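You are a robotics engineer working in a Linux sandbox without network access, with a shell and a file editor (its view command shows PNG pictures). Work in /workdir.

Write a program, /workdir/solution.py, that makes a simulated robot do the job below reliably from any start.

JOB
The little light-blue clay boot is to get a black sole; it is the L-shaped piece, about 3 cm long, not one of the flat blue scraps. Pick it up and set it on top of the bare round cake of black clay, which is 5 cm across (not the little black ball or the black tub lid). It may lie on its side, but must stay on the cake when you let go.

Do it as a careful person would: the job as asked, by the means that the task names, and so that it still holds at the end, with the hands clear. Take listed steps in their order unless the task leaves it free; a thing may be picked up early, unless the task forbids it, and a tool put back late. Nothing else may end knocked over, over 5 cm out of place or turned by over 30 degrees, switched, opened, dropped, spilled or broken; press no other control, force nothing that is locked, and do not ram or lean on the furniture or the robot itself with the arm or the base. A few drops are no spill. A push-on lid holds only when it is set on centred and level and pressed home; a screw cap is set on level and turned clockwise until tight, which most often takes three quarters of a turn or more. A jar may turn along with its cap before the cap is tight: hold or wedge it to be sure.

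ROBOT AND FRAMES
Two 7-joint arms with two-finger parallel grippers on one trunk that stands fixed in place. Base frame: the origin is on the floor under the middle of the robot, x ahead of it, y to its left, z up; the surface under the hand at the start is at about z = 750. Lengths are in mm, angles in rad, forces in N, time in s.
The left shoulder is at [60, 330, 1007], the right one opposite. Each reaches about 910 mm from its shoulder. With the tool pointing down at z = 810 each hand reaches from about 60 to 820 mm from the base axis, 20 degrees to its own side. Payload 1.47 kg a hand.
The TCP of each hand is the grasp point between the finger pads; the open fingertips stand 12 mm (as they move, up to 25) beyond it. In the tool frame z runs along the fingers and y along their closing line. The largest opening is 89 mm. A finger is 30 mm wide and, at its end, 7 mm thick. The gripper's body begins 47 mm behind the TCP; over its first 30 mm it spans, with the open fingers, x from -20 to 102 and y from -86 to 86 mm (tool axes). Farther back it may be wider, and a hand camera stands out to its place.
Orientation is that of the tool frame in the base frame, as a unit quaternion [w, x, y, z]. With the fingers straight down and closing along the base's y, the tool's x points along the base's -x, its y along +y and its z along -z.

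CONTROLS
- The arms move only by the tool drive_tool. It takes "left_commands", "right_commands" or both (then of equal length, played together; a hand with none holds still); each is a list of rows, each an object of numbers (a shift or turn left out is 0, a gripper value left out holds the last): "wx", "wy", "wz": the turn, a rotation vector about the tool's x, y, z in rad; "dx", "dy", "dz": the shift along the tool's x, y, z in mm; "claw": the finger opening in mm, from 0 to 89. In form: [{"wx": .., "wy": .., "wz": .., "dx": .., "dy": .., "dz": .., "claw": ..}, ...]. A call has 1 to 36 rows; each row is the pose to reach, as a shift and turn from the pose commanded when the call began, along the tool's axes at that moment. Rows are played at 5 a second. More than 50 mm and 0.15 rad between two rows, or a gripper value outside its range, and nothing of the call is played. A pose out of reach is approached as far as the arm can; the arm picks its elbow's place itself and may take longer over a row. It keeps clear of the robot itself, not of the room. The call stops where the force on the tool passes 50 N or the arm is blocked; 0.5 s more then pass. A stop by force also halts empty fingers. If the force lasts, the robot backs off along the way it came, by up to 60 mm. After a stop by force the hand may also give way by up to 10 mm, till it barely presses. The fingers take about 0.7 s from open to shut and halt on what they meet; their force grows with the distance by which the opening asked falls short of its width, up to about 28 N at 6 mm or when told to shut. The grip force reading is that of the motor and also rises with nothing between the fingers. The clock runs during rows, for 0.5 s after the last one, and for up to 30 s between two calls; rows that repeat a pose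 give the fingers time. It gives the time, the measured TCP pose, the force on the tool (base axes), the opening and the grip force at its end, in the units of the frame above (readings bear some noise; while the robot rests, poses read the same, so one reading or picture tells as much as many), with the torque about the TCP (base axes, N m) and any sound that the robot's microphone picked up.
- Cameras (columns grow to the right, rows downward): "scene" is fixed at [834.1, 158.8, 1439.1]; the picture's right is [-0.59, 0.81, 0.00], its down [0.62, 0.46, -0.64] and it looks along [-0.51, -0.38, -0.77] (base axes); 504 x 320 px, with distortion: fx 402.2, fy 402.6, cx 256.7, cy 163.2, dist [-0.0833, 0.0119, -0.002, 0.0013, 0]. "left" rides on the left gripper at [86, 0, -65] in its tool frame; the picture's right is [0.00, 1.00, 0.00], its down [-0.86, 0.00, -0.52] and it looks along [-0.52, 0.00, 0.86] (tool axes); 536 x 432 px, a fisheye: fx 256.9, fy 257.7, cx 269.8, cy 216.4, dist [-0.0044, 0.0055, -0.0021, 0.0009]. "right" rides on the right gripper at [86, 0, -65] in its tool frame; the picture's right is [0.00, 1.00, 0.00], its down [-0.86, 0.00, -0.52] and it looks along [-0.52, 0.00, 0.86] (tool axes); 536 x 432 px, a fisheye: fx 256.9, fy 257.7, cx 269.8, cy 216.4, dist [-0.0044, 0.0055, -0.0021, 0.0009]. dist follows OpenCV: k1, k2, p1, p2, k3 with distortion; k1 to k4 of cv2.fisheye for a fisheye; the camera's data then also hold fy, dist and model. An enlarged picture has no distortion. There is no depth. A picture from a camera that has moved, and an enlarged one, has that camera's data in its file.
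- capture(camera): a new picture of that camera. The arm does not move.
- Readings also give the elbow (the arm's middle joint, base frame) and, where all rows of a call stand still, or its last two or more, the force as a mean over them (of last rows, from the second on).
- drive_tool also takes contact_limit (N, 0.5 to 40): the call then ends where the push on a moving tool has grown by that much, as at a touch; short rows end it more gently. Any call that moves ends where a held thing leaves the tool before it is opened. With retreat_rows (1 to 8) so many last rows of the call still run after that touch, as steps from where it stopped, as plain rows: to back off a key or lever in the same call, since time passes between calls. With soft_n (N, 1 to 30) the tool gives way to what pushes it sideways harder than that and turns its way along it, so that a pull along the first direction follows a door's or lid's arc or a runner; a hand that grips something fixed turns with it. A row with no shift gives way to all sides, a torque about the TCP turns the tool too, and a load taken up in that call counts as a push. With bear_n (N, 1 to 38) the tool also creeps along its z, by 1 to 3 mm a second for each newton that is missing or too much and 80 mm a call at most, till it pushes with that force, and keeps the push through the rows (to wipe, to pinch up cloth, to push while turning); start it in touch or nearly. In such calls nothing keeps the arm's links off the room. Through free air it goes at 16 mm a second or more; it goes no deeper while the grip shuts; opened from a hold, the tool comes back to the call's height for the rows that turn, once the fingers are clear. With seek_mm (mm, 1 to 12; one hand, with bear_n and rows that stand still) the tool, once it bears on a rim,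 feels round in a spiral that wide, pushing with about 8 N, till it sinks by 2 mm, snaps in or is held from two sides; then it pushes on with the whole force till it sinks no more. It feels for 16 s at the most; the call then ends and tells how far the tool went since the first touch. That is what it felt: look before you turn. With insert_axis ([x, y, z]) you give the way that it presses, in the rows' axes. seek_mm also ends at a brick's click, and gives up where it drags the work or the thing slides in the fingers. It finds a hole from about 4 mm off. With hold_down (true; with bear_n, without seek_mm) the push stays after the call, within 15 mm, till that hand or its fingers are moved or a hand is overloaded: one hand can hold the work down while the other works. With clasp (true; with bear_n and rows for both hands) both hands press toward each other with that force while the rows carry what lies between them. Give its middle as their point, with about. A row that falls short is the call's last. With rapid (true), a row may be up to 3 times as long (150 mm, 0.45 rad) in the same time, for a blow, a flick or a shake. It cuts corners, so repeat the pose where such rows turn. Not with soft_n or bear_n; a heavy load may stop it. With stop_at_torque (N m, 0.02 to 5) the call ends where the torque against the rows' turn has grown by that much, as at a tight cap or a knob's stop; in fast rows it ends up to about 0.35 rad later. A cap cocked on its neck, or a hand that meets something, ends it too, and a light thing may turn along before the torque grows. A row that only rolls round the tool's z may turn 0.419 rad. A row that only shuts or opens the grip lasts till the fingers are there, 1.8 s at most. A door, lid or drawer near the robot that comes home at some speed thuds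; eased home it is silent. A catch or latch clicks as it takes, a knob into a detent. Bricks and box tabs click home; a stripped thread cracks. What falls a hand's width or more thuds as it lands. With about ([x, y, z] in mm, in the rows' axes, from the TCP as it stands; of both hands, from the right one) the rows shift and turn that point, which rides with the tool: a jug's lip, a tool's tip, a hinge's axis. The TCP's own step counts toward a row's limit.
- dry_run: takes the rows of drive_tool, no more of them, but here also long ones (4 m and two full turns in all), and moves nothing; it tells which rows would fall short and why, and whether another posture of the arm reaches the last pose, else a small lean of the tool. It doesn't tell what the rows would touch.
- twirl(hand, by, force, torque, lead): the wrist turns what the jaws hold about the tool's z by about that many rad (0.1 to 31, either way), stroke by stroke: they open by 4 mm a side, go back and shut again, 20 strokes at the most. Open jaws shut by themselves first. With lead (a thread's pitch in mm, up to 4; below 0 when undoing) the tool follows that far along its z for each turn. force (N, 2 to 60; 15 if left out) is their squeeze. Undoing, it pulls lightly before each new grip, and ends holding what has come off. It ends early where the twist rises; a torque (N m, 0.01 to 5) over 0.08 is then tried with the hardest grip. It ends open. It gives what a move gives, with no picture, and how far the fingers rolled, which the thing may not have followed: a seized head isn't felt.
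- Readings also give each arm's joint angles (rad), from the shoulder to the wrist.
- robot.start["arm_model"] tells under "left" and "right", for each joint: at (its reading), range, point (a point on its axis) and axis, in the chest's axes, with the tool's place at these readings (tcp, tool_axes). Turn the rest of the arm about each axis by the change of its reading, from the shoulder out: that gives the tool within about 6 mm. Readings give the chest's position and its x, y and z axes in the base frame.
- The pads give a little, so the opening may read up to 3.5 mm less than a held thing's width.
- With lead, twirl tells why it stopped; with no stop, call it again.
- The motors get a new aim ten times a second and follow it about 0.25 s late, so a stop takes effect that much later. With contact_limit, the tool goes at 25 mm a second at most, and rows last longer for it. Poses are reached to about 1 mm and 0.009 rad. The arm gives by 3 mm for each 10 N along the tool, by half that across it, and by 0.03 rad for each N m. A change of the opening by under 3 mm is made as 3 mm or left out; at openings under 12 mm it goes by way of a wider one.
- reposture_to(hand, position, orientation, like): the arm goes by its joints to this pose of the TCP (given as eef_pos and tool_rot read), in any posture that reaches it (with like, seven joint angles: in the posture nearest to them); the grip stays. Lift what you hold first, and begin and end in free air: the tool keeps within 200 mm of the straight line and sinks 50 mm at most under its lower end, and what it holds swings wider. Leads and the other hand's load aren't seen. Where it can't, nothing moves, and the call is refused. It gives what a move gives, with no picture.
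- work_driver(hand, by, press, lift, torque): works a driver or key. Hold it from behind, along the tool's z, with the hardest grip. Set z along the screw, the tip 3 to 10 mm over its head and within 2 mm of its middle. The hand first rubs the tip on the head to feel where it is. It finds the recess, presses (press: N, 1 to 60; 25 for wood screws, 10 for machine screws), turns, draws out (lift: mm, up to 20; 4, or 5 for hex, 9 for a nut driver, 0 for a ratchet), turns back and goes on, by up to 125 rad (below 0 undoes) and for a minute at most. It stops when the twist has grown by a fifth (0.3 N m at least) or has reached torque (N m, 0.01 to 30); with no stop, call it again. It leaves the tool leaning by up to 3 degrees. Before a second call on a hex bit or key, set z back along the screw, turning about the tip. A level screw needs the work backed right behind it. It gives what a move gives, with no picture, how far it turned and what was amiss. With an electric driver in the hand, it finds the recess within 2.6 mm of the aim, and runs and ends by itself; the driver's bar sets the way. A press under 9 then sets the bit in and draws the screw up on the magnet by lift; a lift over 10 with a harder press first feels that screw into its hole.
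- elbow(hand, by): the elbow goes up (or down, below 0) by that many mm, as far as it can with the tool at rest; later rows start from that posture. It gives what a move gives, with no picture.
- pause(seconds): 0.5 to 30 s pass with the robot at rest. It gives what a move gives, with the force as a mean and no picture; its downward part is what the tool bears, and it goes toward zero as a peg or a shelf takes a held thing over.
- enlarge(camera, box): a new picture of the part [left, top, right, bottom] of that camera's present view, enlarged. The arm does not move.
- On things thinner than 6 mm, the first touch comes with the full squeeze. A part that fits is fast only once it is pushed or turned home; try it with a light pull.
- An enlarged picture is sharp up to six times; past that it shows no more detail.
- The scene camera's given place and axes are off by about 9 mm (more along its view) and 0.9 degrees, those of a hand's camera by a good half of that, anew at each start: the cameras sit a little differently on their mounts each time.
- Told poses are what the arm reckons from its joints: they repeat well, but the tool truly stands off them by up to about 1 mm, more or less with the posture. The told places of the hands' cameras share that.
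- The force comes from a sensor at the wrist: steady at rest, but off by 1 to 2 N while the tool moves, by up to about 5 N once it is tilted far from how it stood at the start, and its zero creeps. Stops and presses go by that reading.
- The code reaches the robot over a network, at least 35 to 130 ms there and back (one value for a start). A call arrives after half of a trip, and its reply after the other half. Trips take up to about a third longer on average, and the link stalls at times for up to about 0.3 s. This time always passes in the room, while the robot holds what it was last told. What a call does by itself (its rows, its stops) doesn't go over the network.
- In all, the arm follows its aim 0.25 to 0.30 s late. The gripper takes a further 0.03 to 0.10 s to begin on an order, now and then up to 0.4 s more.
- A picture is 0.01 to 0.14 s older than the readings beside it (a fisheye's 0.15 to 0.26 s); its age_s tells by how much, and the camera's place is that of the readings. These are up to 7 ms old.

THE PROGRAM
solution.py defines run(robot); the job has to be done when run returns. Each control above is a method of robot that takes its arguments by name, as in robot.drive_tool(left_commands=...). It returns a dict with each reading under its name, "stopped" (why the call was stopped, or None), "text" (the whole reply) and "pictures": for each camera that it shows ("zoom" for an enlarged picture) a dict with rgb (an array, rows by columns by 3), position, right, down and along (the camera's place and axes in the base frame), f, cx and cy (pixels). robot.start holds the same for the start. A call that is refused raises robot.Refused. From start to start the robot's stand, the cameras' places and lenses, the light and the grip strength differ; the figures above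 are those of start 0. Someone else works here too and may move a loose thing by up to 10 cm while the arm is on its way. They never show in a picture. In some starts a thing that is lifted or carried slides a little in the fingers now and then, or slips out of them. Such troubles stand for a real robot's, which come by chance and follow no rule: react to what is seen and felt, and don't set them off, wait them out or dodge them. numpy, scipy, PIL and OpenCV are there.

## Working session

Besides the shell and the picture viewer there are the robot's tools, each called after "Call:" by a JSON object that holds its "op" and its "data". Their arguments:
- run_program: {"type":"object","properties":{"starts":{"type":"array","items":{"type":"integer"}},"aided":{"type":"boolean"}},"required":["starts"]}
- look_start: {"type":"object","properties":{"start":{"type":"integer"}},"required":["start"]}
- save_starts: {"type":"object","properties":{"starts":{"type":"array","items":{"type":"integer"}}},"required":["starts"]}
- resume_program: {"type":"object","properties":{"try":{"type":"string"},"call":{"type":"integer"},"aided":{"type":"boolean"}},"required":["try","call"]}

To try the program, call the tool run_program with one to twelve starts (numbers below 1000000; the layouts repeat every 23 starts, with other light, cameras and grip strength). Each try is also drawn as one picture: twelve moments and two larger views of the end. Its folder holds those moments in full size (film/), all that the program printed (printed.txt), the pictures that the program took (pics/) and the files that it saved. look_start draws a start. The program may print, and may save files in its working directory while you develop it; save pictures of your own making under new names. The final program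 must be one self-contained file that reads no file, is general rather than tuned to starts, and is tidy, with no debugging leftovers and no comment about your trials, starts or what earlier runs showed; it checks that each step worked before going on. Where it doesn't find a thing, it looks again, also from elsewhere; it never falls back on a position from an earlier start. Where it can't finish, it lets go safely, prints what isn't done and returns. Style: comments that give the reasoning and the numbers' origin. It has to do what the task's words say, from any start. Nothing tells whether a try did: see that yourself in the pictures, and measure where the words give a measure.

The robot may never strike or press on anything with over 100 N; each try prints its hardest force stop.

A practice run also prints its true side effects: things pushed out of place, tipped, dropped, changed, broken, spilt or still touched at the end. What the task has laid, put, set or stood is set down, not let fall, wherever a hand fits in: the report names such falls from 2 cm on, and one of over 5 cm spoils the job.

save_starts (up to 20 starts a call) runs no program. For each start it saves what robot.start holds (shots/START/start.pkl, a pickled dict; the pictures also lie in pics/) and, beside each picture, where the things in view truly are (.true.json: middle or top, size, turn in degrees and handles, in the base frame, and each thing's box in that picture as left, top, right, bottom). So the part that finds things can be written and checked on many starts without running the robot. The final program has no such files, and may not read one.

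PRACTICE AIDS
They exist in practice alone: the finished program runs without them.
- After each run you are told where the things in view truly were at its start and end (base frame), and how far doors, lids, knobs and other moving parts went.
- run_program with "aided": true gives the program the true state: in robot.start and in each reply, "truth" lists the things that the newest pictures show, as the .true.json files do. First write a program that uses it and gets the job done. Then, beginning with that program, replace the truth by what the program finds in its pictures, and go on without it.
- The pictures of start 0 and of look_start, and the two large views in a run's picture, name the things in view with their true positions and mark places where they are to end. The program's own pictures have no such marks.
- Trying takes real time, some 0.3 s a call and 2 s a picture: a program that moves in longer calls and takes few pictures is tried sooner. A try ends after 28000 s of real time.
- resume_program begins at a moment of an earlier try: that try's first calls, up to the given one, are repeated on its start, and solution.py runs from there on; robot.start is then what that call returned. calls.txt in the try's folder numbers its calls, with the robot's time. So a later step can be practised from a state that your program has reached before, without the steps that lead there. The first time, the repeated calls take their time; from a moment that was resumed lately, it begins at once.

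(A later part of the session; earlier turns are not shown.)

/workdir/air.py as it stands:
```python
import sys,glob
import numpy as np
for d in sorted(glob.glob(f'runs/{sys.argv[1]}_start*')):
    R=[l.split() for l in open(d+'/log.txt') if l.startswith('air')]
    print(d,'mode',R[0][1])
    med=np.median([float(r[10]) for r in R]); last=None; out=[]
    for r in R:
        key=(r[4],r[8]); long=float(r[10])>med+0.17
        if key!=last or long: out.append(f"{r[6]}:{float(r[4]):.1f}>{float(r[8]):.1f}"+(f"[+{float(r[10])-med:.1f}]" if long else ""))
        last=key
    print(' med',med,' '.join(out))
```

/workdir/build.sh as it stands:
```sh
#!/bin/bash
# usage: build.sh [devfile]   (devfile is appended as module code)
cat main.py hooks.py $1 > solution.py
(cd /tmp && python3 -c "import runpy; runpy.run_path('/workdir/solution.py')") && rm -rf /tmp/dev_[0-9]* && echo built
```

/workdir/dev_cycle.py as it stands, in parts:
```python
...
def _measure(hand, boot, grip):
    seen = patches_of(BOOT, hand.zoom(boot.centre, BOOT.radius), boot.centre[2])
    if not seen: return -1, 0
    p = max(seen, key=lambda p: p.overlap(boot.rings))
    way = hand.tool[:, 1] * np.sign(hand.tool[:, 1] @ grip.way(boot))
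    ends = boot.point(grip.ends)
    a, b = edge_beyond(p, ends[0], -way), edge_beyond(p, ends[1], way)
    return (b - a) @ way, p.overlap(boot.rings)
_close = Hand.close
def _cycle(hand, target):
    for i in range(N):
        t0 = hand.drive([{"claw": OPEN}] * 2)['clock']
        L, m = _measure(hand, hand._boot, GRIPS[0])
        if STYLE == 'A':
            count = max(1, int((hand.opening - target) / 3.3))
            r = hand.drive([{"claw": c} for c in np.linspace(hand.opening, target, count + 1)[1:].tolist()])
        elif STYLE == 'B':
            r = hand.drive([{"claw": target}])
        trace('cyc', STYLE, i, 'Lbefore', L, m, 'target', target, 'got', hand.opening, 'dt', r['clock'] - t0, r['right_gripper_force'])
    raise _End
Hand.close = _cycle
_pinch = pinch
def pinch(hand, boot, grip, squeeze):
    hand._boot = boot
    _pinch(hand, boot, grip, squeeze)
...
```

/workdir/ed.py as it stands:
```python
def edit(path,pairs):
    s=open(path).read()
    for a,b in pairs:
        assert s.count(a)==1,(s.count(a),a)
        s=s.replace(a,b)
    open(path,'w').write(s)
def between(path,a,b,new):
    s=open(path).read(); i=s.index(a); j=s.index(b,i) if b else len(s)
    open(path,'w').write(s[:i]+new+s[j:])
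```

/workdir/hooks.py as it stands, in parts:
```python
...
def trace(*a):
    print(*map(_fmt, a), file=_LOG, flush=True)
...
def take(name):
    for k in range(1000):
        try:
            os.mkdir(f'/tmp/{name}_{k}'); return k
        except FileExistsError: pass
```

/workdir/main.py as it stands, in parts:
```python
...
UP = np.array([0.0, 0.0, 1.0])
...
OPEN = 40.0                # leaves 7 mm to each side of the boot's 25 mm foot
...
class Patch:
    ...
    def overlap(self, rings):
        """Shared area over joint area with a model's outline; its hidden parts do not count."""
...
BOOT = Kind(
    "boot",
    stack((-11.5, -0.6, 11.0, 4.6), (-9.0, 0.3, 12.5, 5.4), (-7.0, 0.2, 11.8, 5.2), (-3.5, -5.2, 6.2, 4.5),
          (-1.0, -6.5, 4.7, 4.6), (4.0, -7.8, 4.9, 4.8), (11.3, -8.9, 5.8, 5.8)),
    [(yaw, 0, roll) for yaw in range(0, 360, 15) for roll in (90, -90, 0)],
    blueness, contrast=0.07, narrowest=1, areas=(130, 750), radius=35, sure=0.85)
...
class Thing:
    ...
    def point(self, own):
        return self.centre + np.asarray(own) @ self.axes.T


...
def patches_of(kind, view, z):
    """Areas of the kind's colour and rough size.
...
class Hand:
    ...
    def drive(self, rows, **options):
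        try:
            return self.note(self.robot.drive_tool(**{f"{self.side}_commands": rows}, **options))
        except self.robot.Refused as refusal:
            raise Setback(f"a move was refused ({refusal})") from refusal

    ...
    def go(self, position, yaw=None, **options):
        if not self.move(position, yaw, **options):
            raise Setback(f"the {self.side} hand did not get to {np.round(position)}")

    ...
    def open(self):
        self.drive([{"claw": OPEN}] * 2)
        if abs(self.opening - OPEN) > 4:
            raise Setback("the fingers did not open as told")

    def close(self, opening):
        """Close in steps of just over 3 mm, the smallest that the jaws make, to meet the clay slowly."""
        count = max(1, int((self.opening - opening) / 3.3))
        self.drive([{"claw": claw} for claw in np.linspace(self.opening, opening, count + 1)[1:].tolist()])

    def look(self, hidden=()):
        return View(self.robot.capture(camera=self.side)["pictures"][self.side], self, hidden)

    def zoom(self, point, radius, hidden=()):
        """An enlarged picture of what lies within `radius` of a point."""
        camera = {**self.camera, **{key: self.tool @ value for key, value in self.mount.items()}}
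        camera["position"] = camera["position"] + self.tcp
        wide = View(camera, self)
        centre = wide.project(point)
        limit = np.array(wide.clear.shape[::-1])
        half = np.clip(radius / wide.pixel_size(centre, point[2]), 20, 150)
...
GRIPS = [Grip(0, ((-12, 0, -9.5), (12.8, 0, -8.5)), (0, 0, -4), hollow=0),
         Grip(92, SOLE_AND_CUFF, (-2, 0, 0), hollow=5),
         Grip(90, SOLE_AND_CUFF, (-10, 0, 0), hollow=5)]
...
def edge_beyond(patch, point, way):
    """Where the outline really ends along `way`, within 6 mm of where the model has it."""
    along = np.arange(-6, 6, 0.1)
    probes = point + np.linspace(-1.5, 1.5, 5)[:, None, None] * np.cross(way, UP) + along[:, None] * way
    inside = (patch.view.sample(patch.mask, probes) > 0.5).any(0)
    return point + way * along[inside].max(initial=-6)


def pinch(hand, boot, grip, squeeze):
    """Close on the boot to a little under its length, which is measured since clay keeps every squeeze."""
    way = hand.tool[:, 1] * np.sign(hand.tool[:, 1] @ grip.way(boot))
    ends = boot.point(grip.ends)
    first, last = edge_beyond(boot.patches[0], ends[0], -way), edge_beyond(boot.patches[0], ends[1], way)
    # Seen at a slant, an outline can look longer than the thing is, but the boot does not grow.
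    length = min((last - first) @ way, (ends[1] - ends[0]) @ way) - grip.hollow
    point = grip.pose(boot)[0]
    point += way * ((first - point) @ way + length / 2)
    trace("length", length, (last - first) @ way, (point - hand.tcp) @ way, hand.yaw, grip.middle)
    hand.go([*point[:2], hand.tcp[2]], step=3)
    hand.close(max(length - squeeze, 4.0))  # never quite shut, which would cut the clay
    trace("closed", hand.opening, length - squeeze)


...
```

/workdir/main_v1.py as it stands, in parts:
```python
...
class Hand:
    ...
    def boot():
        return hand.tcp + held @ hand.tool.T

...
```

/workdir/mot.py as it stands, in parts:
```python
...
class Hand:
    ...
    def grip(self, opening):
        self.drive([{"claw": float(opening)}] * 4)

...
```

Call:
{"op": "run_program", "data": {"starts": [5,22], "aided": true}}

```text
start 5: the program ran to its end; ended at 326 s after 300 calls; force stops 0; side effects: none; picture: runs/033_start5/film.png
truly, at the start (base frame, mm): smooth clay boot middle [663.0, -189.0, 783.0]; black clay lump middle [530.0, -160.0, 764.0]; blue clay ball middle [515.0, 35.0, 769.0]; white work tile middle [545.0, 60.0, 753.0], turned -88.0 degrees; pink clay ball middle [580.0, 95.0, 768.0]; clear clay roller middle [545.0, 163.0, 762.0], turned -89.0 degrees; black clay ball middle [588.0, 25.0, 765.0]; clear rolling paddle middle [515.0, 245.0, 767.0], turned -94.0 degrees; blue clay tub lid middle [695.0, 35.0, 792.0], turned -98.0 degrees; white clay tub lid middle [700.0, 140.0, 792.0], turned -90.0 degrees; blue clay tub middle [695.0, 35.0, 772.0], turned -98.0 degrees; lamp head middle [702.0, -390.0, 1115.0], turned to 15.0 degrees (shut 0.0, open 30.0); white clay tub middle [700.0, 140.0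, 772.0], turned -90.0 degrees; kitchen scale tare button middle [622.0, 261.0, 769.0], slid to -0.0 (shut 0.0, open 2.0); offcut tub lid middle [510.0, 355.0, 792.0], turned -82.0 degrees; green modelling tool middle [533.0, -328.0, 756.0], turned 37.0 degrees
truly, at the end (base frame, mm): smooth clay boot middle [663.0, -189.0, 783.0]; black clay lump middle [530.0, -160.0, 764.0]; blue clay ball middle [515.0, 35.0, 769.0]; white work tile middle [545.0, 60.0, 753.0], turned -88.0 degrees; pink clay ball middle [580.0, 95.0, 768.0]; clear clay roller middle [545.0, 163.0, 762.0], turned -89.0 degrees; black clay ball middle [588.0, 25.0, 765.0]; clear rolling paddle middle [515.0, 245.0, 767.0], turned -94.0 degrees; blue clay tub lid middle [695.0, 35.0, 792.0], turned -98.0 degrees; white clay tub lid middle [700.0, 140.0, 792.0], turned -90.0 degrees; blue clay tub middle [695.0, 35.0, 772.0], turned -98.0 degrees; lamp head middle [702.0, -390.0, 1115.0], turned to 15.0 degrees (shut 0.0, open 30.0); white clay tub middle [700.0, 140.0, 772.0], turned -90.0 degrees; kitchen scale tare button middle [622.0, 261.0, 769.0], slid to -0.0 (shut 0.0, open 2.0); green modelling tool middle [533.0, -328.0, 756.0], turned 37.0 degrees; offcut tub lid middle [510.0, 355.0, 792.0], turned -82.0 degrees
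truly, parts that move: lamp head turns from 0 (shut) to 30 (open) degrees: 15 at the start, 15 to 15 on the way, 15 at the end; kitchen scale tare button slides from 0 (shut) to 2 (open) mm: -0 at the start, -0 to -0 on the way, -0 at the end

start 22: the program ran to its end; ended at 534 s after 450 calls; force stops 0; side effects: none; picture: runs/033_start22/film.png
truly, at the start (base frame, mm): smooth clay boot middle [663.0, -189.0, 783.0]; black clay lump middle [530.0, -160.0, 764.0]; blue clay ball middle [515.0, 35.0, 769.0]; white work tile middle [545.0, 60.0, 753.0], turned -88.0 degrees; pink clay ball middle [580.0, 95.0, 768.0]; black clay ball middle [588.0, 25.0, 765.0]; lamp head middle [702.0, -390.0, 1115.0], turned to 15.0 degrees (shut 0.0, open 30.0); clear clay roller middle [545.0, 163.0, 762.0], turned -89.0 degrees; blue clay tub lid middle [695.0, 35.0, 792.0], turned -98.0 degrees; clear rolling paddle middle [515.0, 245.0, 767.0], turned -94.0 degrees; blue clay tub middle [695.0, 35.0, 772.0], turned -98.0 degrees; white clay tub lid middle [700.0, 140.0, 792.0], turned -90.0 degrees; tablet next key middle [607.0, -568.0, 852.0], slid to -0.0 (shut 0.0, open 1.0); tablet back key middle [595.0, -556.0, 827.0], slid to -0.0 (shut 0.0, open 1.0); white clay tub middle [700.0, 140.0, 772.0], turned -90.0 degrees; green modelling tool middle [533.0, -328.0, 756.0], turned 37.0 degrees
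truly, at the end (base frame, mm): smooth clay boot middle [663.0, -189.0, 783.0]; black clay lump middle [530.0, -160.0, 764.0]; blue clay ball middle [515.0, 35.0, 769.0]; white work tile middle [545.0, 60.0, 753.0], turned -88.0 degrees; pink clay ball middle [580.0, 95.0, 768.0]; black clay ball middle [588.0, 25.0, 765.0]; lamp head middle [702.0, -390.0, 1115.0], turned to 15.0 degrees (shut 0.0, open 30.0); clear clay roller middle [545.0, 163.0, 762.0], turned -89.0 degrees; blue clay tub lid middle [695.0, 35.0, 792.0], turned -98.0 degrees; clear rolling paddle middle [515.0, 245.0, 767.0], turned -94.0 degrees; blue clay tub middle [695.0, 35.0, 772.0], turned -98.0 degrees; white clay tub lid middle [700.0, 140.0, 792.0], turned -90.0 degrees; tablet next key middle [607.0, -568.0, 852.0], slid to -0.0 (shut 0.0, open 1.0); tablet back key middle [595.0, -556.0, 827.0], slid to -0.0 (shut 0.0, open 1.0); white clay tub middle [700.0, 140.0, 772.0], turned -90.0 degrees; green modelling tool middle [533.0, -328.0, 756.0], turned 37.0 degrees
truly, parts that move: lamp head turns from 0 (shut) to 30 (open) degrees: 15 at the start, 15 to 15 on the way, 15 at the end; tablet next key slides from 0 (shut) to 1 (open) mm: -0 at the start, -0 to -0 on the way, -0 at the end; tablet back key slides from 0 (shut) to 1 (open) mm: -0 at the start, -0 to -0 on the way, -0 at the end
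```

```bash
cd /workdir && python3 air.py 033
```

```text
runs/033_start22 mode 1
 med 1.0 21.50:40.0>22.0 21.52:39.6>21.6 21.54:40.3>21.2 21.56:39.6>21.6 21.58:40.3>21.2 21.60:39.6>21.6 21.62:40.0>22.0 21.64:39.6>21.6 21.66:40.0>21.2[+0.2] 21.68:40.0>22.0 21.72:40.3>21.2[+0.2] 21.74:40.0>22.0 21.78:39.6>21.6 21.80:40.0>22.0 21.82:40.3>21.2 21.84:40.0>22.0 21.90:40.3>22.3 21.92:40.0>22.0 21.98:39.6>21.6 22.02:40.3>22.3 22.04:40.0>22.0 22.06:39.6>21.6 22.08:40.0>22.0 22.12:39.6>22.3[+0.4] 22.14:40.3>22.3 22.16:40.0>22.0 22.18:40.3>22.3 22.20:40.0>22.0[+0.2] 22.26:39.6>22.9 22.28:40.0>22.0[+0.2] 22.40:39.6>22.9 22.42:40.0>22.0 22.46:40.3>22.3 22.54:39.6>22.3 22.56:40.3>22.3 22.58:39.6>22.3 22.60:40.3>22.3 22.64:40.0>22.9 22.66:39.6>22.9 22.68:39.6>22.3 22.70:40.0>22.9 22.76:39.6>22.9 22.78:40.0>22.9 22.80:39.6>22.3 22.82:40.0>22.9[+0.2] 22.86:40.3>23.2 22.90:39.6>22.3 22.92:39.6>22.9[+0.2] 22.94:40.3>23.2[+0.2] 22.96:39.6>22.9 22.98:40.0>23.2[+0.2] 23.02:40.0>22.9 23.04:40.3>23.2 23.06:40.0>22.9 23.08:39.6>22.9 23.10:40.3>23.2 23.14:39.6>22.9 23.16:39.6>23.6 23.18:40.3>23.2 23.20:39.6>23.6 23.22:40.3>23.2 23.26:40.0>22.9 23.28:39.2>23.2 23.30:39.6>23.6 23.34:40.0>22.9 23.36:39.6>23.6 23.38:40.3>23.2 23.40:39.6>23.6 23.44:40.3>23.2 23.46:39.6>23.6 23.48:40.3>23.2 23.52:40.0>23.9[+0.4] 23.54:40.3>23.2 23.58:39.6>23.6 23.60:40.3>23.2 23.62:40.0>23.2[+0.4] 23.64:40.3>23.2[+0.2] 23.66:39.6>23.6 23.68:40.0>23.2 23.70:40.0>23.9 23.76:39.6>23.6 23.80:40.3>23.2 23.86:40.3>24.5 23.88:40.0>23.9 23.92:39.6>23.6 23.94:40.3>24.5 23.96:40.0>23.9 24.02:40.3>24.5 24.04:39.6>23.6 24.08:39.6>24.5[+0.2] 24.10:40.0>23.9 24.12:40.3>24.5 24.14:39.6>24.5[+0.2] 24.18:40.0>23.9 24.20:39.6>24.5 24.22:40.0>23.9 24.28:39.6>24.5 24.30:40.0>23.9 24.32:39.6>24.8 24.34:40.3>24.5 24.36:40.0>23.9 24.38:39.6>24.5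 24.40:40.0>23.9 24.44:39.6>24.8 24.46:40.0>23.9 24.48:39.6>24.8
runs/033_start5 mode 0
 med 1.1 21.50:39.9>21.7 21.54:39.9>21.7[+0.2] 21.70:39.5>21.7 21.88:39.5>21.7[+0.2] 22.36:39.5>21.7[+0.2] 22.40:39.5>22.8 22.54:39.5>22.8[+0.2] 22.58:39.5>22.8[+0.2] 22.64:39.5>22.8[+0.2] 23.28:39.5>23.4 23.80:39.5>23.4[+0.2] 24.10:39.5>23.4[+0.2] 24.26:39.5>24.8
```

```bash
cd /workdir && python3 - <<'E'
s=open('dev_cycle.py').read()
i=s.index('def _cycle'); j=s.index('Hand.close = _cycle')
s=s[:i]+'''def _cycle(hand, target):
    rng = np.random.default_rng(K); T0 = target; L0 = None; step = 0.15
    for i in range(N):
        t0 = hand.drive([{"claw": OPEN}])['clock']
        L, m = _measure(hand, hand._boot, GRIPS[0])
        L0 = L0 or L
        r = hand.drive([{"claw": target}])
        trace('cyc', 'S', i, 'Lbefore', L, m, 'target', target, 'got', hand.opening, 'dt', r['clock'] - t0, r['right_gripper_force'])
        if L < L0 - 2: break
        if hand.opening - target > -0.15: target -= step * rng.uniform(0.3, 1)
        else: target += step * rng.uniform(0.3, 1) + 0.03; step = max(0.04, step * 0.7)
        if target > T0 + 0.6: target -= 1.0; step = 0.1
        if target < T0 - 0.6: target += 1.0; step = 0.1
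    raise _End
'''+s[j:]
open('dev_cycle2.py','w').write(s)
E
./build.sh dev_cycle2.py
cat > cy2.py <<'E'
import sys,glob
for d in sorted(glob.glob(f'runs/{sys.argv[1]}_start*')):
    R=[l.split() for l in open(d+'/log.txt') if l.startswith('cyc')]
    if not R: print(d,'none'); continue
    med=sorted(float(r[11]) for r in R)[len(R)//2]
    print(d,len(R),'L',R[0][4],'->',R[-1][4])
    print('  ',' '.join(f"{r[7]}>{float(r[9]):.1f}"+(f"[+{float(r[11])-med:.1f}]" if float(r[11])>med+.25 else "") for r in R[-int(sys.argv[2]):]))
E
```

```text
built
```

Call:
{"op": "run_program", "data": {"starts": [5,22,40,41], "aided": true}}

```text
start 5: the program ran to its end; ended at 210 s after 237 calls; force stops 0; side effects: none; picture: runs/034_start5/film.png
truly, at the start (base frame, mm): smooth clay boot middle [663.0, -189.0, 783.0]; black clay lump middle [530.0, -160.0, 764.0]; blue clay ball middle [515.0, 35.0, 769.0]; white work tile middle [545.0, 60.0, 753.0], turned -88.0 degrees; pink clay ball middle [580.0, 95.0, 768.0]; clear clay roller middle [545.0, 163.0, 762.0], turned -89.0 degrees; black clay ball middle [588.0, 25.0, 765.0]; clear rolling paddle middle [515.0, 245.0, 767.0], turned -94.0 degrees; blue clay tub lid middle [695.0, 35.0, 792.0], turned -98.0 degrees; white clay tub lid middle [700.0, 140.0, 792.0], turned -90.0 degrees; blue clay tub middle [695.0, 35.0, 772.0], turned -98.0 degrees; lamp head middle [702.0, -390.0, 1115.0], turned to 15.0 degrees (shut 0.0, open 30.0); white clay tub middle [700.0, 140.0, 772.0], turned -90.0 degrees; kitchen scale tare button middle [622.0, 261.0, 769.0], slid to -0.0 (shut 0.0, open 2.0); offcut tub lid middle [510.0, 355.0, 792.0], turned -82.0 degrees; green modelling tool middle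 [533.0, -328.0, 756.0], turned 37.0 degrees
truly, at the end (base frame, mm): smooth clay boot middle [663.0, -189.0, 783.0]; black clay lump middle [530.0, -160.0, 764.0]; pointed clay offcut middle [535.0, -229.0, 755.0]; oval clay offcut middle [648.0, -236.0, 755.0]; clay trimming middle [505.0, -294.0, 754.0], turned -90.0 degrees; clay trimming middle [502.0, -305.0, 753.0], turned -90.0 degrees; clay trimming middle [624.0, -292.0, 754.0], turned -90.0 degrees; grey craft mat middle [615.0, -299.0, 751.0], turned -90.0 degrees; clay trimming middle [600.0, -309.0, 753.0], turned -90.0 degrees; pink clay bead middle [720.0, -157.0, 837.0], turned -108.0 degrees; green modelling tool middle [533.0, -328.0, 756.0], turned 37.0 degrees; clay trimming middle [652.0, -282.0, 754.0], turned -90.0 degrees; big clay offcut middle [602.0, -327.0, 755.0]; pink bead stick middle [721.0, -157.0, 796.0], turned -108.0 degrees; wooden drying board middle [718.0, -144.0, 765.0], turned -108.0 degrees; beige clay bead middle [735.0, -112.0, 837.0], turned -108.0 degrees
truly, parts that move: lamp head turns from 0 (shut) to 30 (open) degrees: 15 at the start, 15 to 15 on the way, 15 at the end; kitchen scale tare button slides from 0 (shut) to 2 (open) mm: -0 at the start, -0 to -0 on the way, -0 at the end

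start 22: the program ran to its end; ended at 192 s after 237 calls; force stops 0; side effects: none; picture: runs/034_start22/film.png
truly, at the start (base frame, mm): smooth clay boot middle [663.0, -189.0, 783.0]; black clay lump middle [530.0, -160.0, 764.0]; blue clay ball middle [515.0, 35.0, 769.0]; white work tile middle [545.0, 60.0, 753.0], turned -88.0 degrees; pink clay ball middle [580.0, 95.0, 768.0]; black clay ball middle [588.0, 25.0, 765.0]; lamp head middle [702.0, -390.0, 1115.0], turned to 15.0 degrees (shut 0.0, open 30.0); clear clay roller middle [545.0, 163.0, 762.0], turned -89.0 degrees; blue clay tub lid middle [695.0, 35.0, 792.0], turned -98.0 degrees; clear rolling paddle middle [515.0, 245.0, 767.0], turned -94.0 degrees; blue clay tub middle [695.0, 35.0, 772.0], turned -98.0 degrees; white clay tub lid middle [700.0, 140.0, 792.0], turned -90.0 degrees; tablet next key middle [607.0, -568.0, 852.0], slid to -0.0 (shut 0.0, open 1.0); tablet back key middle [595.0, -556.0, 827.0], slid to -0.0 (shut 0.0, open 1.0); white clay tub middle [700.0, 140.0, 772.0], turned -90.0 degrees; green modelling tool middle [533.0, -328.0, 756.0], turned 37.0 degrees
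truly, at the end (base frame, mm): smooth clay boot middle [662.0, -189.0, 783.0]; black clay lump middle [530.0, -160.0, 764.0]; pointed clay offcut middle [535.0, -229.0, 755.0]; oval clay offcut middle [648.0, -236.0, 755.0]; clay trimming middle [505.0, -294.0, 754.0], turned -90.0 degrees; clay trimming middle [672.0, -222.0, 753.0], turned -90.0 degrees; clay trimming middle [624.0, -292.0, 754.0], turned -90.0 degrees; clay trimming middle [502.0, -305.0, 753.0], turned -90.0 degrees; grey craft mat middle [615.0, -299.0, 751.0], turned -90.0 degrees; clay trimming middle [600.0, -309.0, 753.0], turned -90.0 degrees; pink clay bead middle [720.0, -157.0, 837.0], turned -108.0 degrees; clay trimming middle [652.0, -282.0, 754.0], turned -90.0 degrees; green modelling tool middle [533.0, -328.0, 756.0], turned 37.0 degrees; big clay offcut middle [602.0, -327.0, 755.0]; pink bead stick middle [721.0, -157.0, 796.0], turned -108.0 degrees; wooden drying board middle [718.0, -144.0, 765.0], turned -108.0 degrees
truly, parts that move: lamp head turns from 0 (shut) to 30 (open) degrees: 15 at the start, 15 to 15 on the way, 15 at the end; tablet next key slides from 0 (shut) to 1 (open) mm: -0 at the start, -0 to -0 on the way, -0 at the end; tablet back key slides from 0 (shut) to 1 (open) mm: -0 at the start, -0 to -0 on the way, -0 at the end; tablet power key slides from 0 (shut) to 1 (open) mm: -0 at the start, -0 to -0 on the way, -0 at the end; tablet holder turns from 0 (shut) to -45 (open) degrees: 0.1 at the start, 0.1 to 0.1 on the way, 0.1 at the end; kitchen scale tare button slides from 0 (shut) to 2 (open) mm: -0 at the start, -0 to -0 on the way, -0 at the end

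start 40: the program ran to its end; ended at 205 s after 237 calls; force stops 0; side effects: none; picture: runs/034_start40/film.png
truly, at the start (base frame, mm): smooth clay boot middle [663.0, -189.0, 783.0]; black clay lump middle [530.0, -160.0, 764.0]; green modelling tool middle [533.0, -328.0, 756.0], turned 37.0 degrees; steel detail rod middle [594.0, -370.0, 756.0], turned 36.0 degrees; tablet next key middle [607.0, -568.0, 852.0], slid to -0.0 (shut 0.0, open 1.0); tablet back key middle [595.0, -556.0, 827.0], slid to -0.0 (shut 0.0, open 1.0); blue clay ball middle [515.0, 35.0, 769.0]; lamp head middle [702.0, -390.0, 1115.0], turned to 15.0 degrees (shut 0.0, open 30.0); tablet power key middle [577.0, -537.0, 787.0], slid to -0.0 (shut 0.0, open 1.0); pink clay ball middle [580.0, 95.0, 768.0]; big clay offcut middle [602.0, -327.0, 755.0]; white tablet middle [658.0, -494.0, 818.0], turned -136.0 degrees; clear clay roller middle [545.0, 163.0, 762.0], turned -89.0 degrees; white work tile middle [545.0, 60.0, 753.0], turned -88.0 degrees; tablet holder middle [661.0, -497.0, 817.0], turned to 0.1 degrees (shut 0.0, open -45.0); black clay ball middle [588.0, 25.0, 765.0]
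truly, at the end (base frame, mm): smooth clay boot middle [663.0, -187.0, 783.0]; black clay lump middle [530.0, -160.0, 764.0]; pointed clay offcut middle [535.0, -229.0, 755.0]; oval clay offcut middle [648.0, -236.0, 755.0]; clay trimming middle [505.0, -294.0, 754.0], turned -90.0 degrees; clay trimming middle [624.0, -291.0, 754.0], turned -90.0 degrees; clay trimming middle [502.0, -305.0, 753.0], turned -90.0 degrees; grey craft mat middle [615.0, -299.0, 751.0], turned -90.0 degrees; clay trimming middle [601.0, -309.0, 753.0], turned -90.0 degrees; pink clay bead middle [720.0, -157.0, 837.0], turned -108.0 degrees; clay trimming middle [652.0, -281.0, 754.0], turned -90.0 degrees; green modelling tool middle [533.0, -328.0, 756.0], turned 37.0 degrees; big clay offcut middle [602.0, -327.0, 755.0]; pink bead stick middle [721.0, -157.0, 796.0], turned -108.0 degrees; wooden drying board middle [718.0, -144.0, 765.0], turned -108.0 degrees; beige clay bead middle [735.0, -111.0, 837.0], turned -108.0 degrees
truly, parts that move: tablet next key slides from 0 (shut) to 1 (open) mm: -0 at the start, -0 to -0 on the way, -0 at the end; tablet back key slides from 0 (shut) to 1 (open) mm: -0 at the start, -0 to -0 on the way, -0 at the end; lamp head turns from 0 (shut) to 30 (open) degrees: 15 at the start, 15 to 15 on the way, 15 at the end; tablet power key slides from 0 (shut) to 1 (open) mm: -0 at the start, -0 to -0 on the way, -0 at the end; tablet holder turns from 0 (shut) to -45 (open) degrees: 0.1 at the start, 0.1 to 0.1 on the way, 0.1 at the end

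start 41: the program ran to its end; ended at 207 s after 237 calls; force stops 0; side effects: none; picture: runs/034_start41/film.png
truly, at the start (base frame, mm): smooth clay boot middle [663.0, -239.0, 783.0]; black clay lump middle [530.0, -210.0, 764.0]; lamp head middle [702.0, -440.0, 1115.0], turned to 15.0 degrees (shut 0.0, open 30.0); blue clay ball middle [515.0, -15.0, 769.0]; clear clay roller middle [545.0, 113.0, 762.0], turned -89.0 degrees; pink clay ball middle [580.0, 45.0, 768.0]; white work tile middle [545.0, 10.0, 753.0], turned -88.0 degrees; clear rolling paddle middle [515.0, 195.0, 767.0], turned -94.0 degrees; black clay ball middle [588.0, -25.0, 765.0]; green modelling tool middle [533.0, -378.0, 756.0], turned 37.0 degrees; tablet next key middle [607.0, -618.0, 852.0], slid to -0.0 (shut 0.0, open 1.0); steel detail rod middle [594.0, -420.0, 756.0], turned 36.0 degrees; tablet back key middle [595.0, -606.0, 827.0], slid to -0.0 (shut 0.0, open 1.0); white clay tub lid middle [700.0, 90.0, 792.0], turned -90.0 degrees; white tablet middle [658.0, -544.0, 818.0], turned -136.0 degrees; kitchen scale tare button middle [622.0, 211.0, 769.0], slid to -0.0 (shut 0.0, open 2.0)
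truly, at the end (base frame, mm): smooth clay boot middle [663.0, -239.0, 783.0]; black clay lump middle [530.0, -210.0, 764.0]; pointed clay offcut middle [535.0, -279.0, 755.0]; oval clay offcut middle [648.0, -286.0, 755.0]; clay trimming middle [505.0, -344.0, 754.0], turned -90.0 degrees; clay trimming middle [502.0, -355.0, 753.0], turned -90.0 degrees; clay trimming middle [624.0, -342.0, 754.0], turned -90.0 degrees; grey craft mat middle [615.0, -349.0, 751.0], turned -90.0 degrees; clay trimming middle [600.0, -359.0, 753.0], turned -90.0 degrees; green modelling tool middle [533.0, -378.0, 756.0], turned 37.0 degrees; clay trimming middle [652.0, -332.0, 754.0], turned -90.0 degrees; pink clay bead middle [720.0, -207.0, 837.0], turned -108.0 degrees; big clay offcut middle [602.0, -377.0, 755.0]; pink bead stick middle [721.0, -207.0, 796.0], turned -108.0 degrees; wooden drying board middle [717.0, -194.0, 765.0], turned -108.0 degrees; beige clay bead middle [735.0, -162.0, 837.0], turned -108.0 degrees
truly, parts that move: lamp head turns from 0 (shut) to 30 (open) degrees: 15 at the start, 15 to 15 on the way, 15 at the end; tablet next key slides from 0 (shut) to 1 (open) mm: -0 at the start, -0 to -0 on the way, -0 at the end; tablet back key slides from 0 (shut) to 1 (open) mm: -0 at the start, -0 to -0 on the way, -0 at the end; kitchen scale tare button slides from 0 (shut) to 2 (open) mm: -0 at the start, -0 to -0 on the way, -0 at the end; tablet power key slides from 0 (shut) to 1 (open) mm: -0 at the start, -0 to -0 on the way, -0 at the end; tablet holder turns from 0 (shut) to -45 (open) degrees: 0.1 at the start, 0.1 to 0.1 on the way, 0.1 at the end
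```

```bash
cd /workdir && python3 cy2.py 034 70
```

```text
runs/034_start22 70 L 24.59 -> 22.89
   22.68>22.9 22.63>22.9 22.56>20.0 22.72>23.2 22.65>22.0 22.71>23.2 22.67>23.2 22.62>22.0 22.68>23.2 22.64>22.0 22.69>23.2 22.67>23.2 22.64>22.0 22.70>23.2 22.67>23.2 22.63>22.0 22.70>23.2 22.68>23.2 22.65>23.2 22.62>22.0 22.67>23.2 22.66>23.2 22.62>22.0 22.67>22.0 22.72>22.0 22.79>23.2 22.76>23.2 22.73>22.0 22.80>23.2 22.79>23.2 22.75>23.2 22.73>22.0[+0.4] 22.78>23.2 22.75>23.2 22.71>22.0 22.75>23.2 22.73>22.0 22.78>23.2 22.74>23.2 22.71>22.0 22.76>23.2 22.72>22.0 22.78>23.2 22.75>23.2 22.72>22.0 22.77>23.2 22.74>22.0 22.81>23.2 22.79>23.2 22.75>23.2 22.73>22.0 22.79>23.2 22.77>23.2 22.74>22.0 22.79>23.2 22.75>23.2 22.73>22.0 22.79>23.2 22.77>23.2 22.74>22.0 22.79>23.2 22.77>23.2 22.74>22.0 22.80>23.2 22.77>23.2 22.73>22.0 22.78>23.2 22.75>23.2 22.73>22.0 22.80>23.2
runs/034_start40 70 L 24.81 -> 24.11
   22.71>22.9 22.61>22.9[+0.4] 22.47>22.1 22.56>22.9 22.45>22.1[+0.4] 22.54>22.1 22.61>22.9 22.57>23.1 22.54>22.1 22.60>23.1 22.59>23.1 22.56>22.1 22.61>22.1 22.66>23.1 22.63>22.1 22.68>23.1 22.66>23.1 22.64>22.1 22.69>22.1 22.74>23.1 22.72>22.1 22.79>23.1 22.77>23.1 22.74>23.1 22.70>22.4 22.77>23.1 22.74>22.4 22.79>22.4 22.84>23.1 22.83>23.1 22.79>23.1 22.76>23.1 22.75>23.1 22.72>22.4 22.78>22.4 22.84>23.1 22.80>22.4 22.85>23.1 22.82>22.4 22.87>23.1 22.86>23.1 22.83>23.1 22.79>23.1 22.77>23.1 22.75>23.1 22.71>22.1 22.77>23.1 22.74>23.1 22.71>22.1 22.75>23.1 22.72>22.1 22.78>23.1 22.75>23.1 22.73>23.1 22.69>23.1 22.68>23.1[+0.4] 22.66>23.1 22.63>22.1 22.69>23.1 22.66>23.1 22.63>22.1 22.68>23.1 22.67>23.1 22.64>22.1 22.70>23.1 22.66>23.1 22.64>22.1 22.69>23.1 22.66>23.1 22.63>23.1
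runs/034_start41 70 L 24.49 -> 22.59
   22.49>22.4[+4.6] 22.38>22.4 22.31>22.8 22.26>20.1 22.34>21.9 22.46>21.9 22.56>22.8 22.52>22.8 22.48>22.8 22.44>21.9 22.52>22.8 22.49>22.8 22.48>22.8 22.44>21.9 22.48>21.9 22.54>21.9 22.59>22.8 22.56>21.9 22.61>22.8 22.59>22.8 22.57>22.8 22.56>21.9 22.60>22.8 22.57>22.8 22.54>21.9 22.60>22.8 22.58>22.8 22.54>21.9 22.61>22.8 22.58>22.8 22.55>21.9 22.61>22.8 22.58>22.8 22.57>22.8 22.54>21.9 22.59>22.8 22.57>22.8 22.55>21.9 22.61>22.8 22.57>22.8 22.55>21.9 22.61>22.8 22.59>22.8 22.56>21.9 22.61>22.8 22.59>22.8 22.55>21.9 22.60>22.8 22.57>22.8 22.56>21.9 22.62>22.8 22.59>22.8 22.57>22.8 22.53>21.9 22.58>22.8 22.56>21.9 22.60>22.8 22.58>22.8 22.54>21.9 22.59>22.8 22.58>22.8 22.55>21.9 22.60>22.8 22.59>22.8 22.56>21.9 22.61>22.8 22.58>22.8 22.56>21.9 22.63>22.8 22.61>22.8
runs/034_start5 70 L 24.94 -> 24.45
   22.94>22.8 22.87>22.8 22.79>22.8 22.66>23.1[+0.3] 22.61>22.0 22.75>23.1 22.66>22.4 22.74>22.4 22.79>22.4 22.85>22.4[+0.3] 22.91>22.4 22.96>22.4 23.01>22.4 23.06>22.8 23.12>22.8 23.18>22.8 23.24>22.8 23.31>22.8 23.37>22.8 23.42>22.8 23.47>22.8 23.52>23.1 22.58>22.0 22.70>23.1 22.64>22.4 22.71>22.4 22.78>22.4 22.84>22.4 22.90>22.4 22.94>22.4 22.99>22.4[+0.3] 23.04>22.8 23.10>22.8 23.17>22.8 23.23>22.8 23.29>22.8 23.34>22.8 23.40>22.8 23.46>24.1 23.42>22.8 23.48>22.8 22.54>22.0 22.65>22.0 22.74>23.1 22.71>22.0 22.78>22.4 22.83>22.4 22.88>22.4 22.93>22.4 22.98>22.4 23.02>22.4 23.08>22.4 23.14>22.8 23.20>23.4 23.17>22.8 23.22>22.8 23.29>23.4 23.26>22.8 23.33>22.8 23.38>23.4 23.36>22.8 23.41>22.8 23.45>24.1 23.43>22.8 23.47>22.8 23.51>22.8 22.58>23.1 22.54>22.0 22.63>22.0 22.71>22.4
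```

```bash
cd /workdir
cp main.py main_v2.py && python3 - <<'E'
from ed import *
between('main.py','    def close(self, opening):','    def look(self','''    def close(self, opening):
        self.drive([{"claw": opening}])

    def nearest_stop(self, opening):
        """Close in free air and open again; return what to ask for to get the same opening.

        The jaws come to rest only about every millimetre. Told a value half way between two
        such stops, they may follow up with their least move, 3 mm, which would crush the boot.
        """
        self.close(opening)
        stop = self.opening + 0.25  # the middle of the values that lead to this stop
        self.open()
        return stop

''')
edit('main.py',[('''    hand.go([*point[:2], hand.tcp[2]], step=3)
    hand.close(max(length - squeeze, 4.0))  # never quite shut, which would cut the clay
    trace("closed", hand.opening, length - squeeze)
''','''    astride = np.r_[point[:2], hand.tcp[2]]
    hand.go(astride + (boot.top + 8 - hand.tips) * UP, step=6)
    opening = hand.nearest_stop(max(length - squeeze, 4.0))  # never quite shut, which would cut the clay
    hand.go(astride, step=3)
    hand.close(opening)
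    trace("closed", hand.opening, opening, length - squeeze)
''')])
E
cat > dev_cycle3.py <<'E'
K = take('dev')
N = 40
class _End(Exception): pass
def _measure(hand, boot, grip):
    seen = patches_of(BOOT, hand.zoom(boot.centre, BOOT.radius), boot.centre[2])
    if not seen: return -1, 0
    p = max(seen, key=lambda p: p.overlap(boot.rings))
    way = hand.tool[:, 1] * np.sign(hand.tool[:, 1] @ grip.way(boot))
    ends = boot.point(grip.ends)
    a, b = edge_beyond(p, ends[0], -way), edge_beyond(p, ends[1], way)
    return (b - a) @ way, p.overlap(boot.rings)
_pinch = pinch
def pinch(hand, boot, grip, squeeze):
    rng = np.random.default_rng(K)
    _pinch(hand, boot, grip, squeeze)
    low = hand.tcp.copy(); T0 = hand.opening
    for i in range(N):
        hand.open()
        L = _measure(hand, boot, grip)[0] if i % 4 == 0 or i == N - 1 else 0
        hand.go(low + 18 * UP, step=9)
        hand.drive([{"claw": float(rng.uniform(30, 35))}]); hand.drive([{"claw": float(rng.uniform(44, 48))}]); hand.open()
        want = 22.9 + rng.uniform(-0.3, 0.3)
        target = hand.nearest_stop(want)
        hand.go(low, step=6)
        t0 = hand.drive([{"dz": 0.0}])['clock']
        r = hand.drive([{"claw": target}])
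        trace('cyc', 'R', i, 'Lbefore', L, want, 'target', target, 'got', hand.opening, 'dt', r['clock'] - t0)
    hand.open()
    trace('endL', _measure(hand, boot, grip)[0])
    raise _End
_run2 = run
def run(robot):
    try: _run2(robot)
    except _End: pass
E
./build.sh dev_cycle3.py
cat > cy3.py <<'E'
import sys,glob,collections
for d in sorted(glob.glob(f'runs/{sys.argv[1]}_start*')):
    T=open(d+'/log.txt').read().splitlines()
    R=[l.split() for l in T if l.startswith('cyc')]
    if not R: print(d,'none'); continue
    med=sorted(float(r[11]) for r in R)[len(R)//2]
    print(d,len(R),[l for l in T if l.startswith(('closed','endL'))],'L',[r[4] for r in R if r[4]!='0'])
    print('   got-target',sorted(collections.Counter(round(float(r[9])-float(r[7]),2) for r in R).items()),'long',[(r[2],round(float(r[11])-med,1)) for r in R if float(r[11])>med+.45])
E
```

```text
built
```

Call:
{"op": "run_program", "data": {"starts": [5,22,41,42], "aided": true}}

```text
start 5: the program ran to its end; ended at 552 s after 444 calls; force stops 0; side effects: none; picture: runs/035_start5/film.png
truly, at the start (base frame, mm): smooth clay boot middle [663.0, -189.0, 783.0]; black clay lump middle [530.0, -160.0, 764.0]; blue clay ball middle [515.0, 35.0, 769.0]; white work tile middle [545.0, 60.0, 753.0], turned -88.0 degrees; pink clay ball middle [580.0, 95.0, 768.0]; clear clay roller middle [545.0, 163.0, 762.0], turned -89.0 degrees; black clay ball middle [588.0, 25.0, 765.0]; clear rolling paddle middle [515.0, 245.0, 767.0], turned -94.0 degrees; blue clay tub lid middle [695.0, 35.0, 792.0], turned -98.0 degrees; white clay tub lid middle [700.0, 140.0, 792.0], turned -90.0 degrees; blue clay tub middle [695.0, 35.0, 772.0], turned -98.0 degrees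; lamp head middle [702.0, -390.0, 1115.0], turned to 15.0 degrees (shut 0.0, open 30.0); white clay tub middle [700.0, 140.0, 772.0], turned -90.0 degrees; kitchen scale tare button middle [622.0, 261.0, 769.0], slid to -0.0 (shut 0.0, open 2.0); offcut tub lid middle [510.0, 355.0, 792.0], turned -82.0 degrees; green modelling tool middle [533.0, -328.0, 756.0], turned 37.0 degrees
truly, at the end (base frame, mm): smooth clay boot middle [664.0, -188.0, 783.0]; black clay lump middle [530.0, -160.0, 764.0]; pointed clay offcut middle [535.0, -229.0, 755.0]; oval clay offcut middle [648.0, -236.0, 755.0]; clay trimming middle [505.0, -294.0, 754.0], turned -90.0 degrees; clay trimming middle [502.0, -305.0, 753.0], turned -90.0 degrees; clay trimming middle [624.0, -292.0, 754.0], turned -90.0 degrees; grey craft mat middle [615.0, -299.0, 751.0], turned -90.0 degrees; clay trimming middle [600.0, -309.0, 753.0], turned -90.0 degrees; green modelling tool middle [533.0, -328.0, 756.0], turned 37.0 degrees; clay trimming middle [652.0, -282.0, 754.0], turned -90.0 degrees; pink clay bead middle [720.0, -157.0, 837.0], turned -108.0 degrees; big clay offcut middle [602.0, -327.0, 755.0]; pink bead stick middle [721.0, -157.0, 796.0], turned -108.0 degrees; wooden drying board middle [718.0, -144.0, 765.0], turned -108.0 degrees; beige clay bead middle [735.0, -112.0, 837.0], turned -108.0 degrees
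truly, parts that move: lamp head turns from 0 (shut) to 30 (open) degrees: 15 at the start, 15 to 15 on the way, 15 at the end; kitchen scale tare button slides from 0 (shut) to 2 (open) mm: -0 at the start, -0 to -0 on the way, -0 at the end

start 22: the program ran to its end; ended at 521 s after 444 calls; force stops 0; side effects: none; picture: runs/035_start22/film.png
truly, at the start (base frame, mm): smooth clay boot middle [663.0, -189.0, 783.0]; black clay lump middle [530.0, -160.0, 764.0]; blue clay ball middle [515.0, 35.0, 769.0]; white work tile middle [545.0, 60.0, 753.0], turned -88.0 degrees; pink clay ball middle [580.0, 95.0, 768.0]; black clay ball middle [588.0, 25.0, 765.0]; lamp head middle [702.0, -390.0, 1115.0], turned to 15.0 degrees (shut 0.0, open 30.0); clear clay roller middle [545.0, 163.0, 762.0], turned -89.0 degrees; blue clay tub lid middle [695.0, 35.0, 792.0], turned -98.0 degrees; clear rolling paddle middle [515.0, 245.0, 767.0], turned -94.0 degrees; blue clay tub middle [695.0, 35.0, 772.0], turned -98.0 degrees; white clay tub lid middle [700.0, 140.0, 792.0], turned -90.0 degrees; tablet next key middle [607.0, -568.0, 852.0], slid to -0.0 (shut 0.0, open 1.0); tablet back key middle [595.0, -556.0, 827.0], slid to -0.0 (shut 0.0, open 1.0); white clay tub middle [700.0, 140.0, 772.0], turned -90.0 degrees; green modelling tool middle [533.0, -328.0, 756.0], turned 37.0 degrees
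truly, at the end (base frame, mm): smooth clay boot middle [664.0, -187.0, 783.0]; black clay lump middle [530.0, -160.0, 764.0]; pointed clay offcut middle [535.0, -229.0, 755.0]; oval clay offcut middle [648.0, -236.0, 755.0]; clay trimming middle [505.0, -294.0, 754.0], turned -90.0 degrees; clay trimming middle [502.0, -305.0, 753.0], turned -90.0 degrees; clay trimming middle [624.0, -292.0, 754.0], turned -90.0 degrees; grey craft mat middle [615.0, -299.0, 751.0], turned -90.0 degrees; clay trimming middle [600.0, -309.0, 753.0], turned -90.0 degrees; green modelling tool middle [533.0, -328.0, 756.0], turned 37.0 degrees; pink clay bead middle [720.0, -157.0, 837.0], turned -108.0 degrees; clay trimming middle [652.0, -282.0, 754.0], turned -90.0 degrees; big clay offcut middle [602.0, -327.0, 755.0]; pink bead stick middle [721.0, -157.0, 796.0], turned -108.0 degrees; wooden drying board middle [717.0, -144.0, 765.0], turned -108.0 degrees; beige clay bead middle [735.0, -112.0, 837.0], turned -108.0 degrees
truly, parts that move: lamp head turns from 0 (shut) to 30 (open) degrees: 15 at the start, 15 to 15 on the way, 15 at the end; tablet next key slides from 0 (shut) to 1 (open) mm: -0 at the start, -0 to -0 on the way, -0 at the end; tablet back key slides from 0 (shut) to 1 (open) mm: -0 at the start, -0 to -0 on the way, -0 at the end; tablet power key slides from 0 (shut) to 1 (open) mm: -0 at the start, -0 to -0 on the way, -0 at the end; tablet holder turns from 0 (shut) to -45 (open) degrees: 0.1 at the start, 0.1 to 0.1 on the way, 0.1 at the end; kitchen scale tare button slides from 0 (shut) to 2 (open) mm: -0 at the start, -0 to -0 on the way, -0 at the end

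start 41: the program ran to its end; ended at 543 s after 444 calls; force stops 0; side effects: none; picture: runs/035_start41/film.png
truly, at the start (base frame, mm): smooth clay boot middle [663.0, -239.0, 783.0]; black clay lump middle [530.0, -210.0, 764.0]; lamp head middle [702.0, -440.0, 1115.0], turned to 15.0 degrees (shut 0.0, open 30.0); blue clay ball middle [515.0, -15.0, 769.0]; clear clay roller middle [545.0, 113.0, 762.0], turned -89.0 degrees; pink clay ball middle [580.0, 45.0, 768.0]; white work tile middle [545.0, 10.0, 753.0], turned -88.0 degrees; clear rolling paddle middle [515.0, 195.0, 767.0], turned -94.0 degrees; black clay ball middle [588.0, -25.0, 765.0]; green modelling tool middle [533.0, -378.0, 756.0], turned 37.0 degrees; tablet next key middle [607.0, -618.0, 852.0], slid to -0.0 (shut 0.0, open 1.0); steel detail rod middle [594.0, -420.0, 756.0], turned 36.0 degrees; tablet back key middle [595.0, -606.0, 827.0], slid to -0.0 (shut 0.0, open 1.0); white clay tub lid middle [700.0, 90.0, 792.0], turned -90.0 degrees; white tablet middle [658.0, -544.0, 818.0], turned -136.0 degrees; kitchen scale tare button middle [622.0, 211.0, 769.0], slid to -0.0 (shut 0.0, open 2.0)
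truly, at the end (base frame, mm): smooth clay boot middle [662.0, -237.0, 783.0]; black clay lump middle [530.0, -210.0, 764.0]; pointed clay offcut middle [535.0, -279.0, 755.0]; oval clay offcut middle [648.0, -286.0, 755.0]; clay trimming middle [505.0, -344.0, 754.0], turned -90.0 degrees; clay trimming middle [502.0, -355.0, 753.0], turned -90.0 degrees; clay trimming middle [624.0, -342.0, 754.0], turned -90.0 degrees; grey craft mat middle [615.0, -349.0, 751.0], turned -90.0 degrees; clay trimming middle [600.0, -359.0, 753.0], turned -90.0 degrees; pink clay bead middle [720.0, -207.0, 837.0], turned -108.0 degrees; green modelling tool middle [533.0, -378.0, 756.0], turned 37.0 degrees; clay trimming middle [652.0, -332.0, 754.0], turned -90.0 degrees; big clay offcut middle [602.0, -377.0, 755.0]; pink bead stick middle [721.0, -207.0, 796.0], turned -108.0 degrees; wooden drying board middle [717.0, -194.0, 765.0], turned -108.0 degrees; beige clay bead middle [735.0, -162.0, 837.0], turned -108.0 degrees
truly, parts that move: lamp head turns from 0 (shut) to 30 (open) degrees: 15 at the start, 15 to 15 on the way, 15 at the end; tablet next key slides from 0 (shut) to 1 (open) mm: -0 at the start, -0 to -0 on the way, -0 at the end; tablet back key slides from 0 (shut) to 1 (open) mm: -0 at the start, -0 to -0 on the way, -0 at the end; kitchen scale tare button slides from 0 (shut) to 2 (open) mm: -0 at the start, -0 to -0 on the way, -0 at the end; tablet power key slides from 0 (shut) to 1 (open) mm: -0 at the start, -0 to -0 on the way, -0 at the end; tablet holder turns from 0 (shut) to -45 (open) degrees: 0.1 at the start, 0.1 to 0.1 on the way, 0.1 at the end

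start 42: the program ran to its end; ended at 527 s after 444 calls; force stops 0; side effects: none; picture: runs/035_start42/film.png
truly, at the start (base frame, mm): smooth clay boot middle [663.0, -189.0, 783.0]; black clay lump middle [530.0, -160.0, 764.0]; green modelling tool middle [533.0, -328.0, 756.0], turned 37.0 degrees; steel detail rod middle [594.0, -370.0, 756.0], turned 36.0 degrees; blue clay ball middle [515.0, 35.0, 769.0]; pink clay ball middle [580.0, 95.0, 768.0]; big clay offcut middle [602.0, -327.0, 755.0]; tablet back key middle [595.0, -556.0, 827.0], slid to -0.0 (shut 0.0, open 1.0); tablet next key middle [607.0, -568.0, 852.0], slid to -0.0 (shut 0.0, open 1.0); white work tile middle [545.0, 60.0, 753.0], turned -88.0 degrees; white tablet middle [658.0, -494.0, 818.0], turned -136.0 degrees; lamp head middle [702.0, -390.0, 1115.0], turned to 15.0 degrees (shut 0.0, open 30.0); clear clay roller middle [545.0, 163.0, 762.0], turned -89.0 degrees; tablet power key middle [577.0, -537.0, 787.0], slid to -0.0 (shut 0.0, open 1.0); black clay ball middle [588.0, 25.0, 765.0]; tablet holder middle [661.0, -497.0, 817.0], turned to 0.1 degrees (shut 0.0, open -45.0)
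truly, at the end (base frame, mm): smooth clay boot middle [664.0, -186.0, 783.0]; black clay lump middle [530.0, -160.0, 764.0]; pointed clay offcut middle [535.0, -229.0, 755.0]; oval clay offcut middle [648.0, -236.0, 755.0]; clay trimming middle [505.0, -294.0, 754.0], turned -90.0 degrees; clay trimming middle [502.0, -305.0, 753.0], turned -90.0 degrees; clay trimming middle [624.0, -292.0, 754.0], turned -90.0 degrees; grey craft mat middle [615.0, -299.0, 751.0], turned -90.0 degrees; clay trimming middle [600.0, -309.0, 753.0], turned -90.0 degrees; green modelling tool middle [533.0, -328.0, 756.0], turned 37.0 degrees; clay trimming middle [652.0, -282.0, 754.0], turned -90.0 degrees; pink clay bead middle [720.0, -157.0, 837.0], turned -108.0 degrees; big clay offcut middle [602.0, -327.0, 755.0]; pink bead stick middle [721.0, -157.0, 796.0], turned -108.0 degrees; wooden drying board middle [718.0, -144.0, 765.0], turned -108.0 degrees; beige clay bead middle [735.0, -112.0, 837.0], turned -108.0 degrees
truly, parts that move: tablet back key slides from 0 (shut) to 1 (open) mm: -0 at the start, -0 to -0 on the way, -0 at the end; tablet next key slides from 0 (shut) to 1 (open) mm: -0 at the start, -0 to -0 on the way, -0 at the end; lamp head turns from 0 (shut) to 30 (open) degrees: 15 at the start, 15 to 15 on the way, 15 at the end; tablet power key slides from 0 (shut) to 1 (open) mm: -0 at the start, -0 to -0 on the way, -0 at the end; tablet holder turns from 0 (shut) to -45 (open) degrees: 0.1 at the start, 0.1 to 0.1 on the way, 0.1 at the end; tablet case stand turns from 0 (shut) to -40 (open) degrees: 0 at the start, 0 to 0 on the way, 0 at the end
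```

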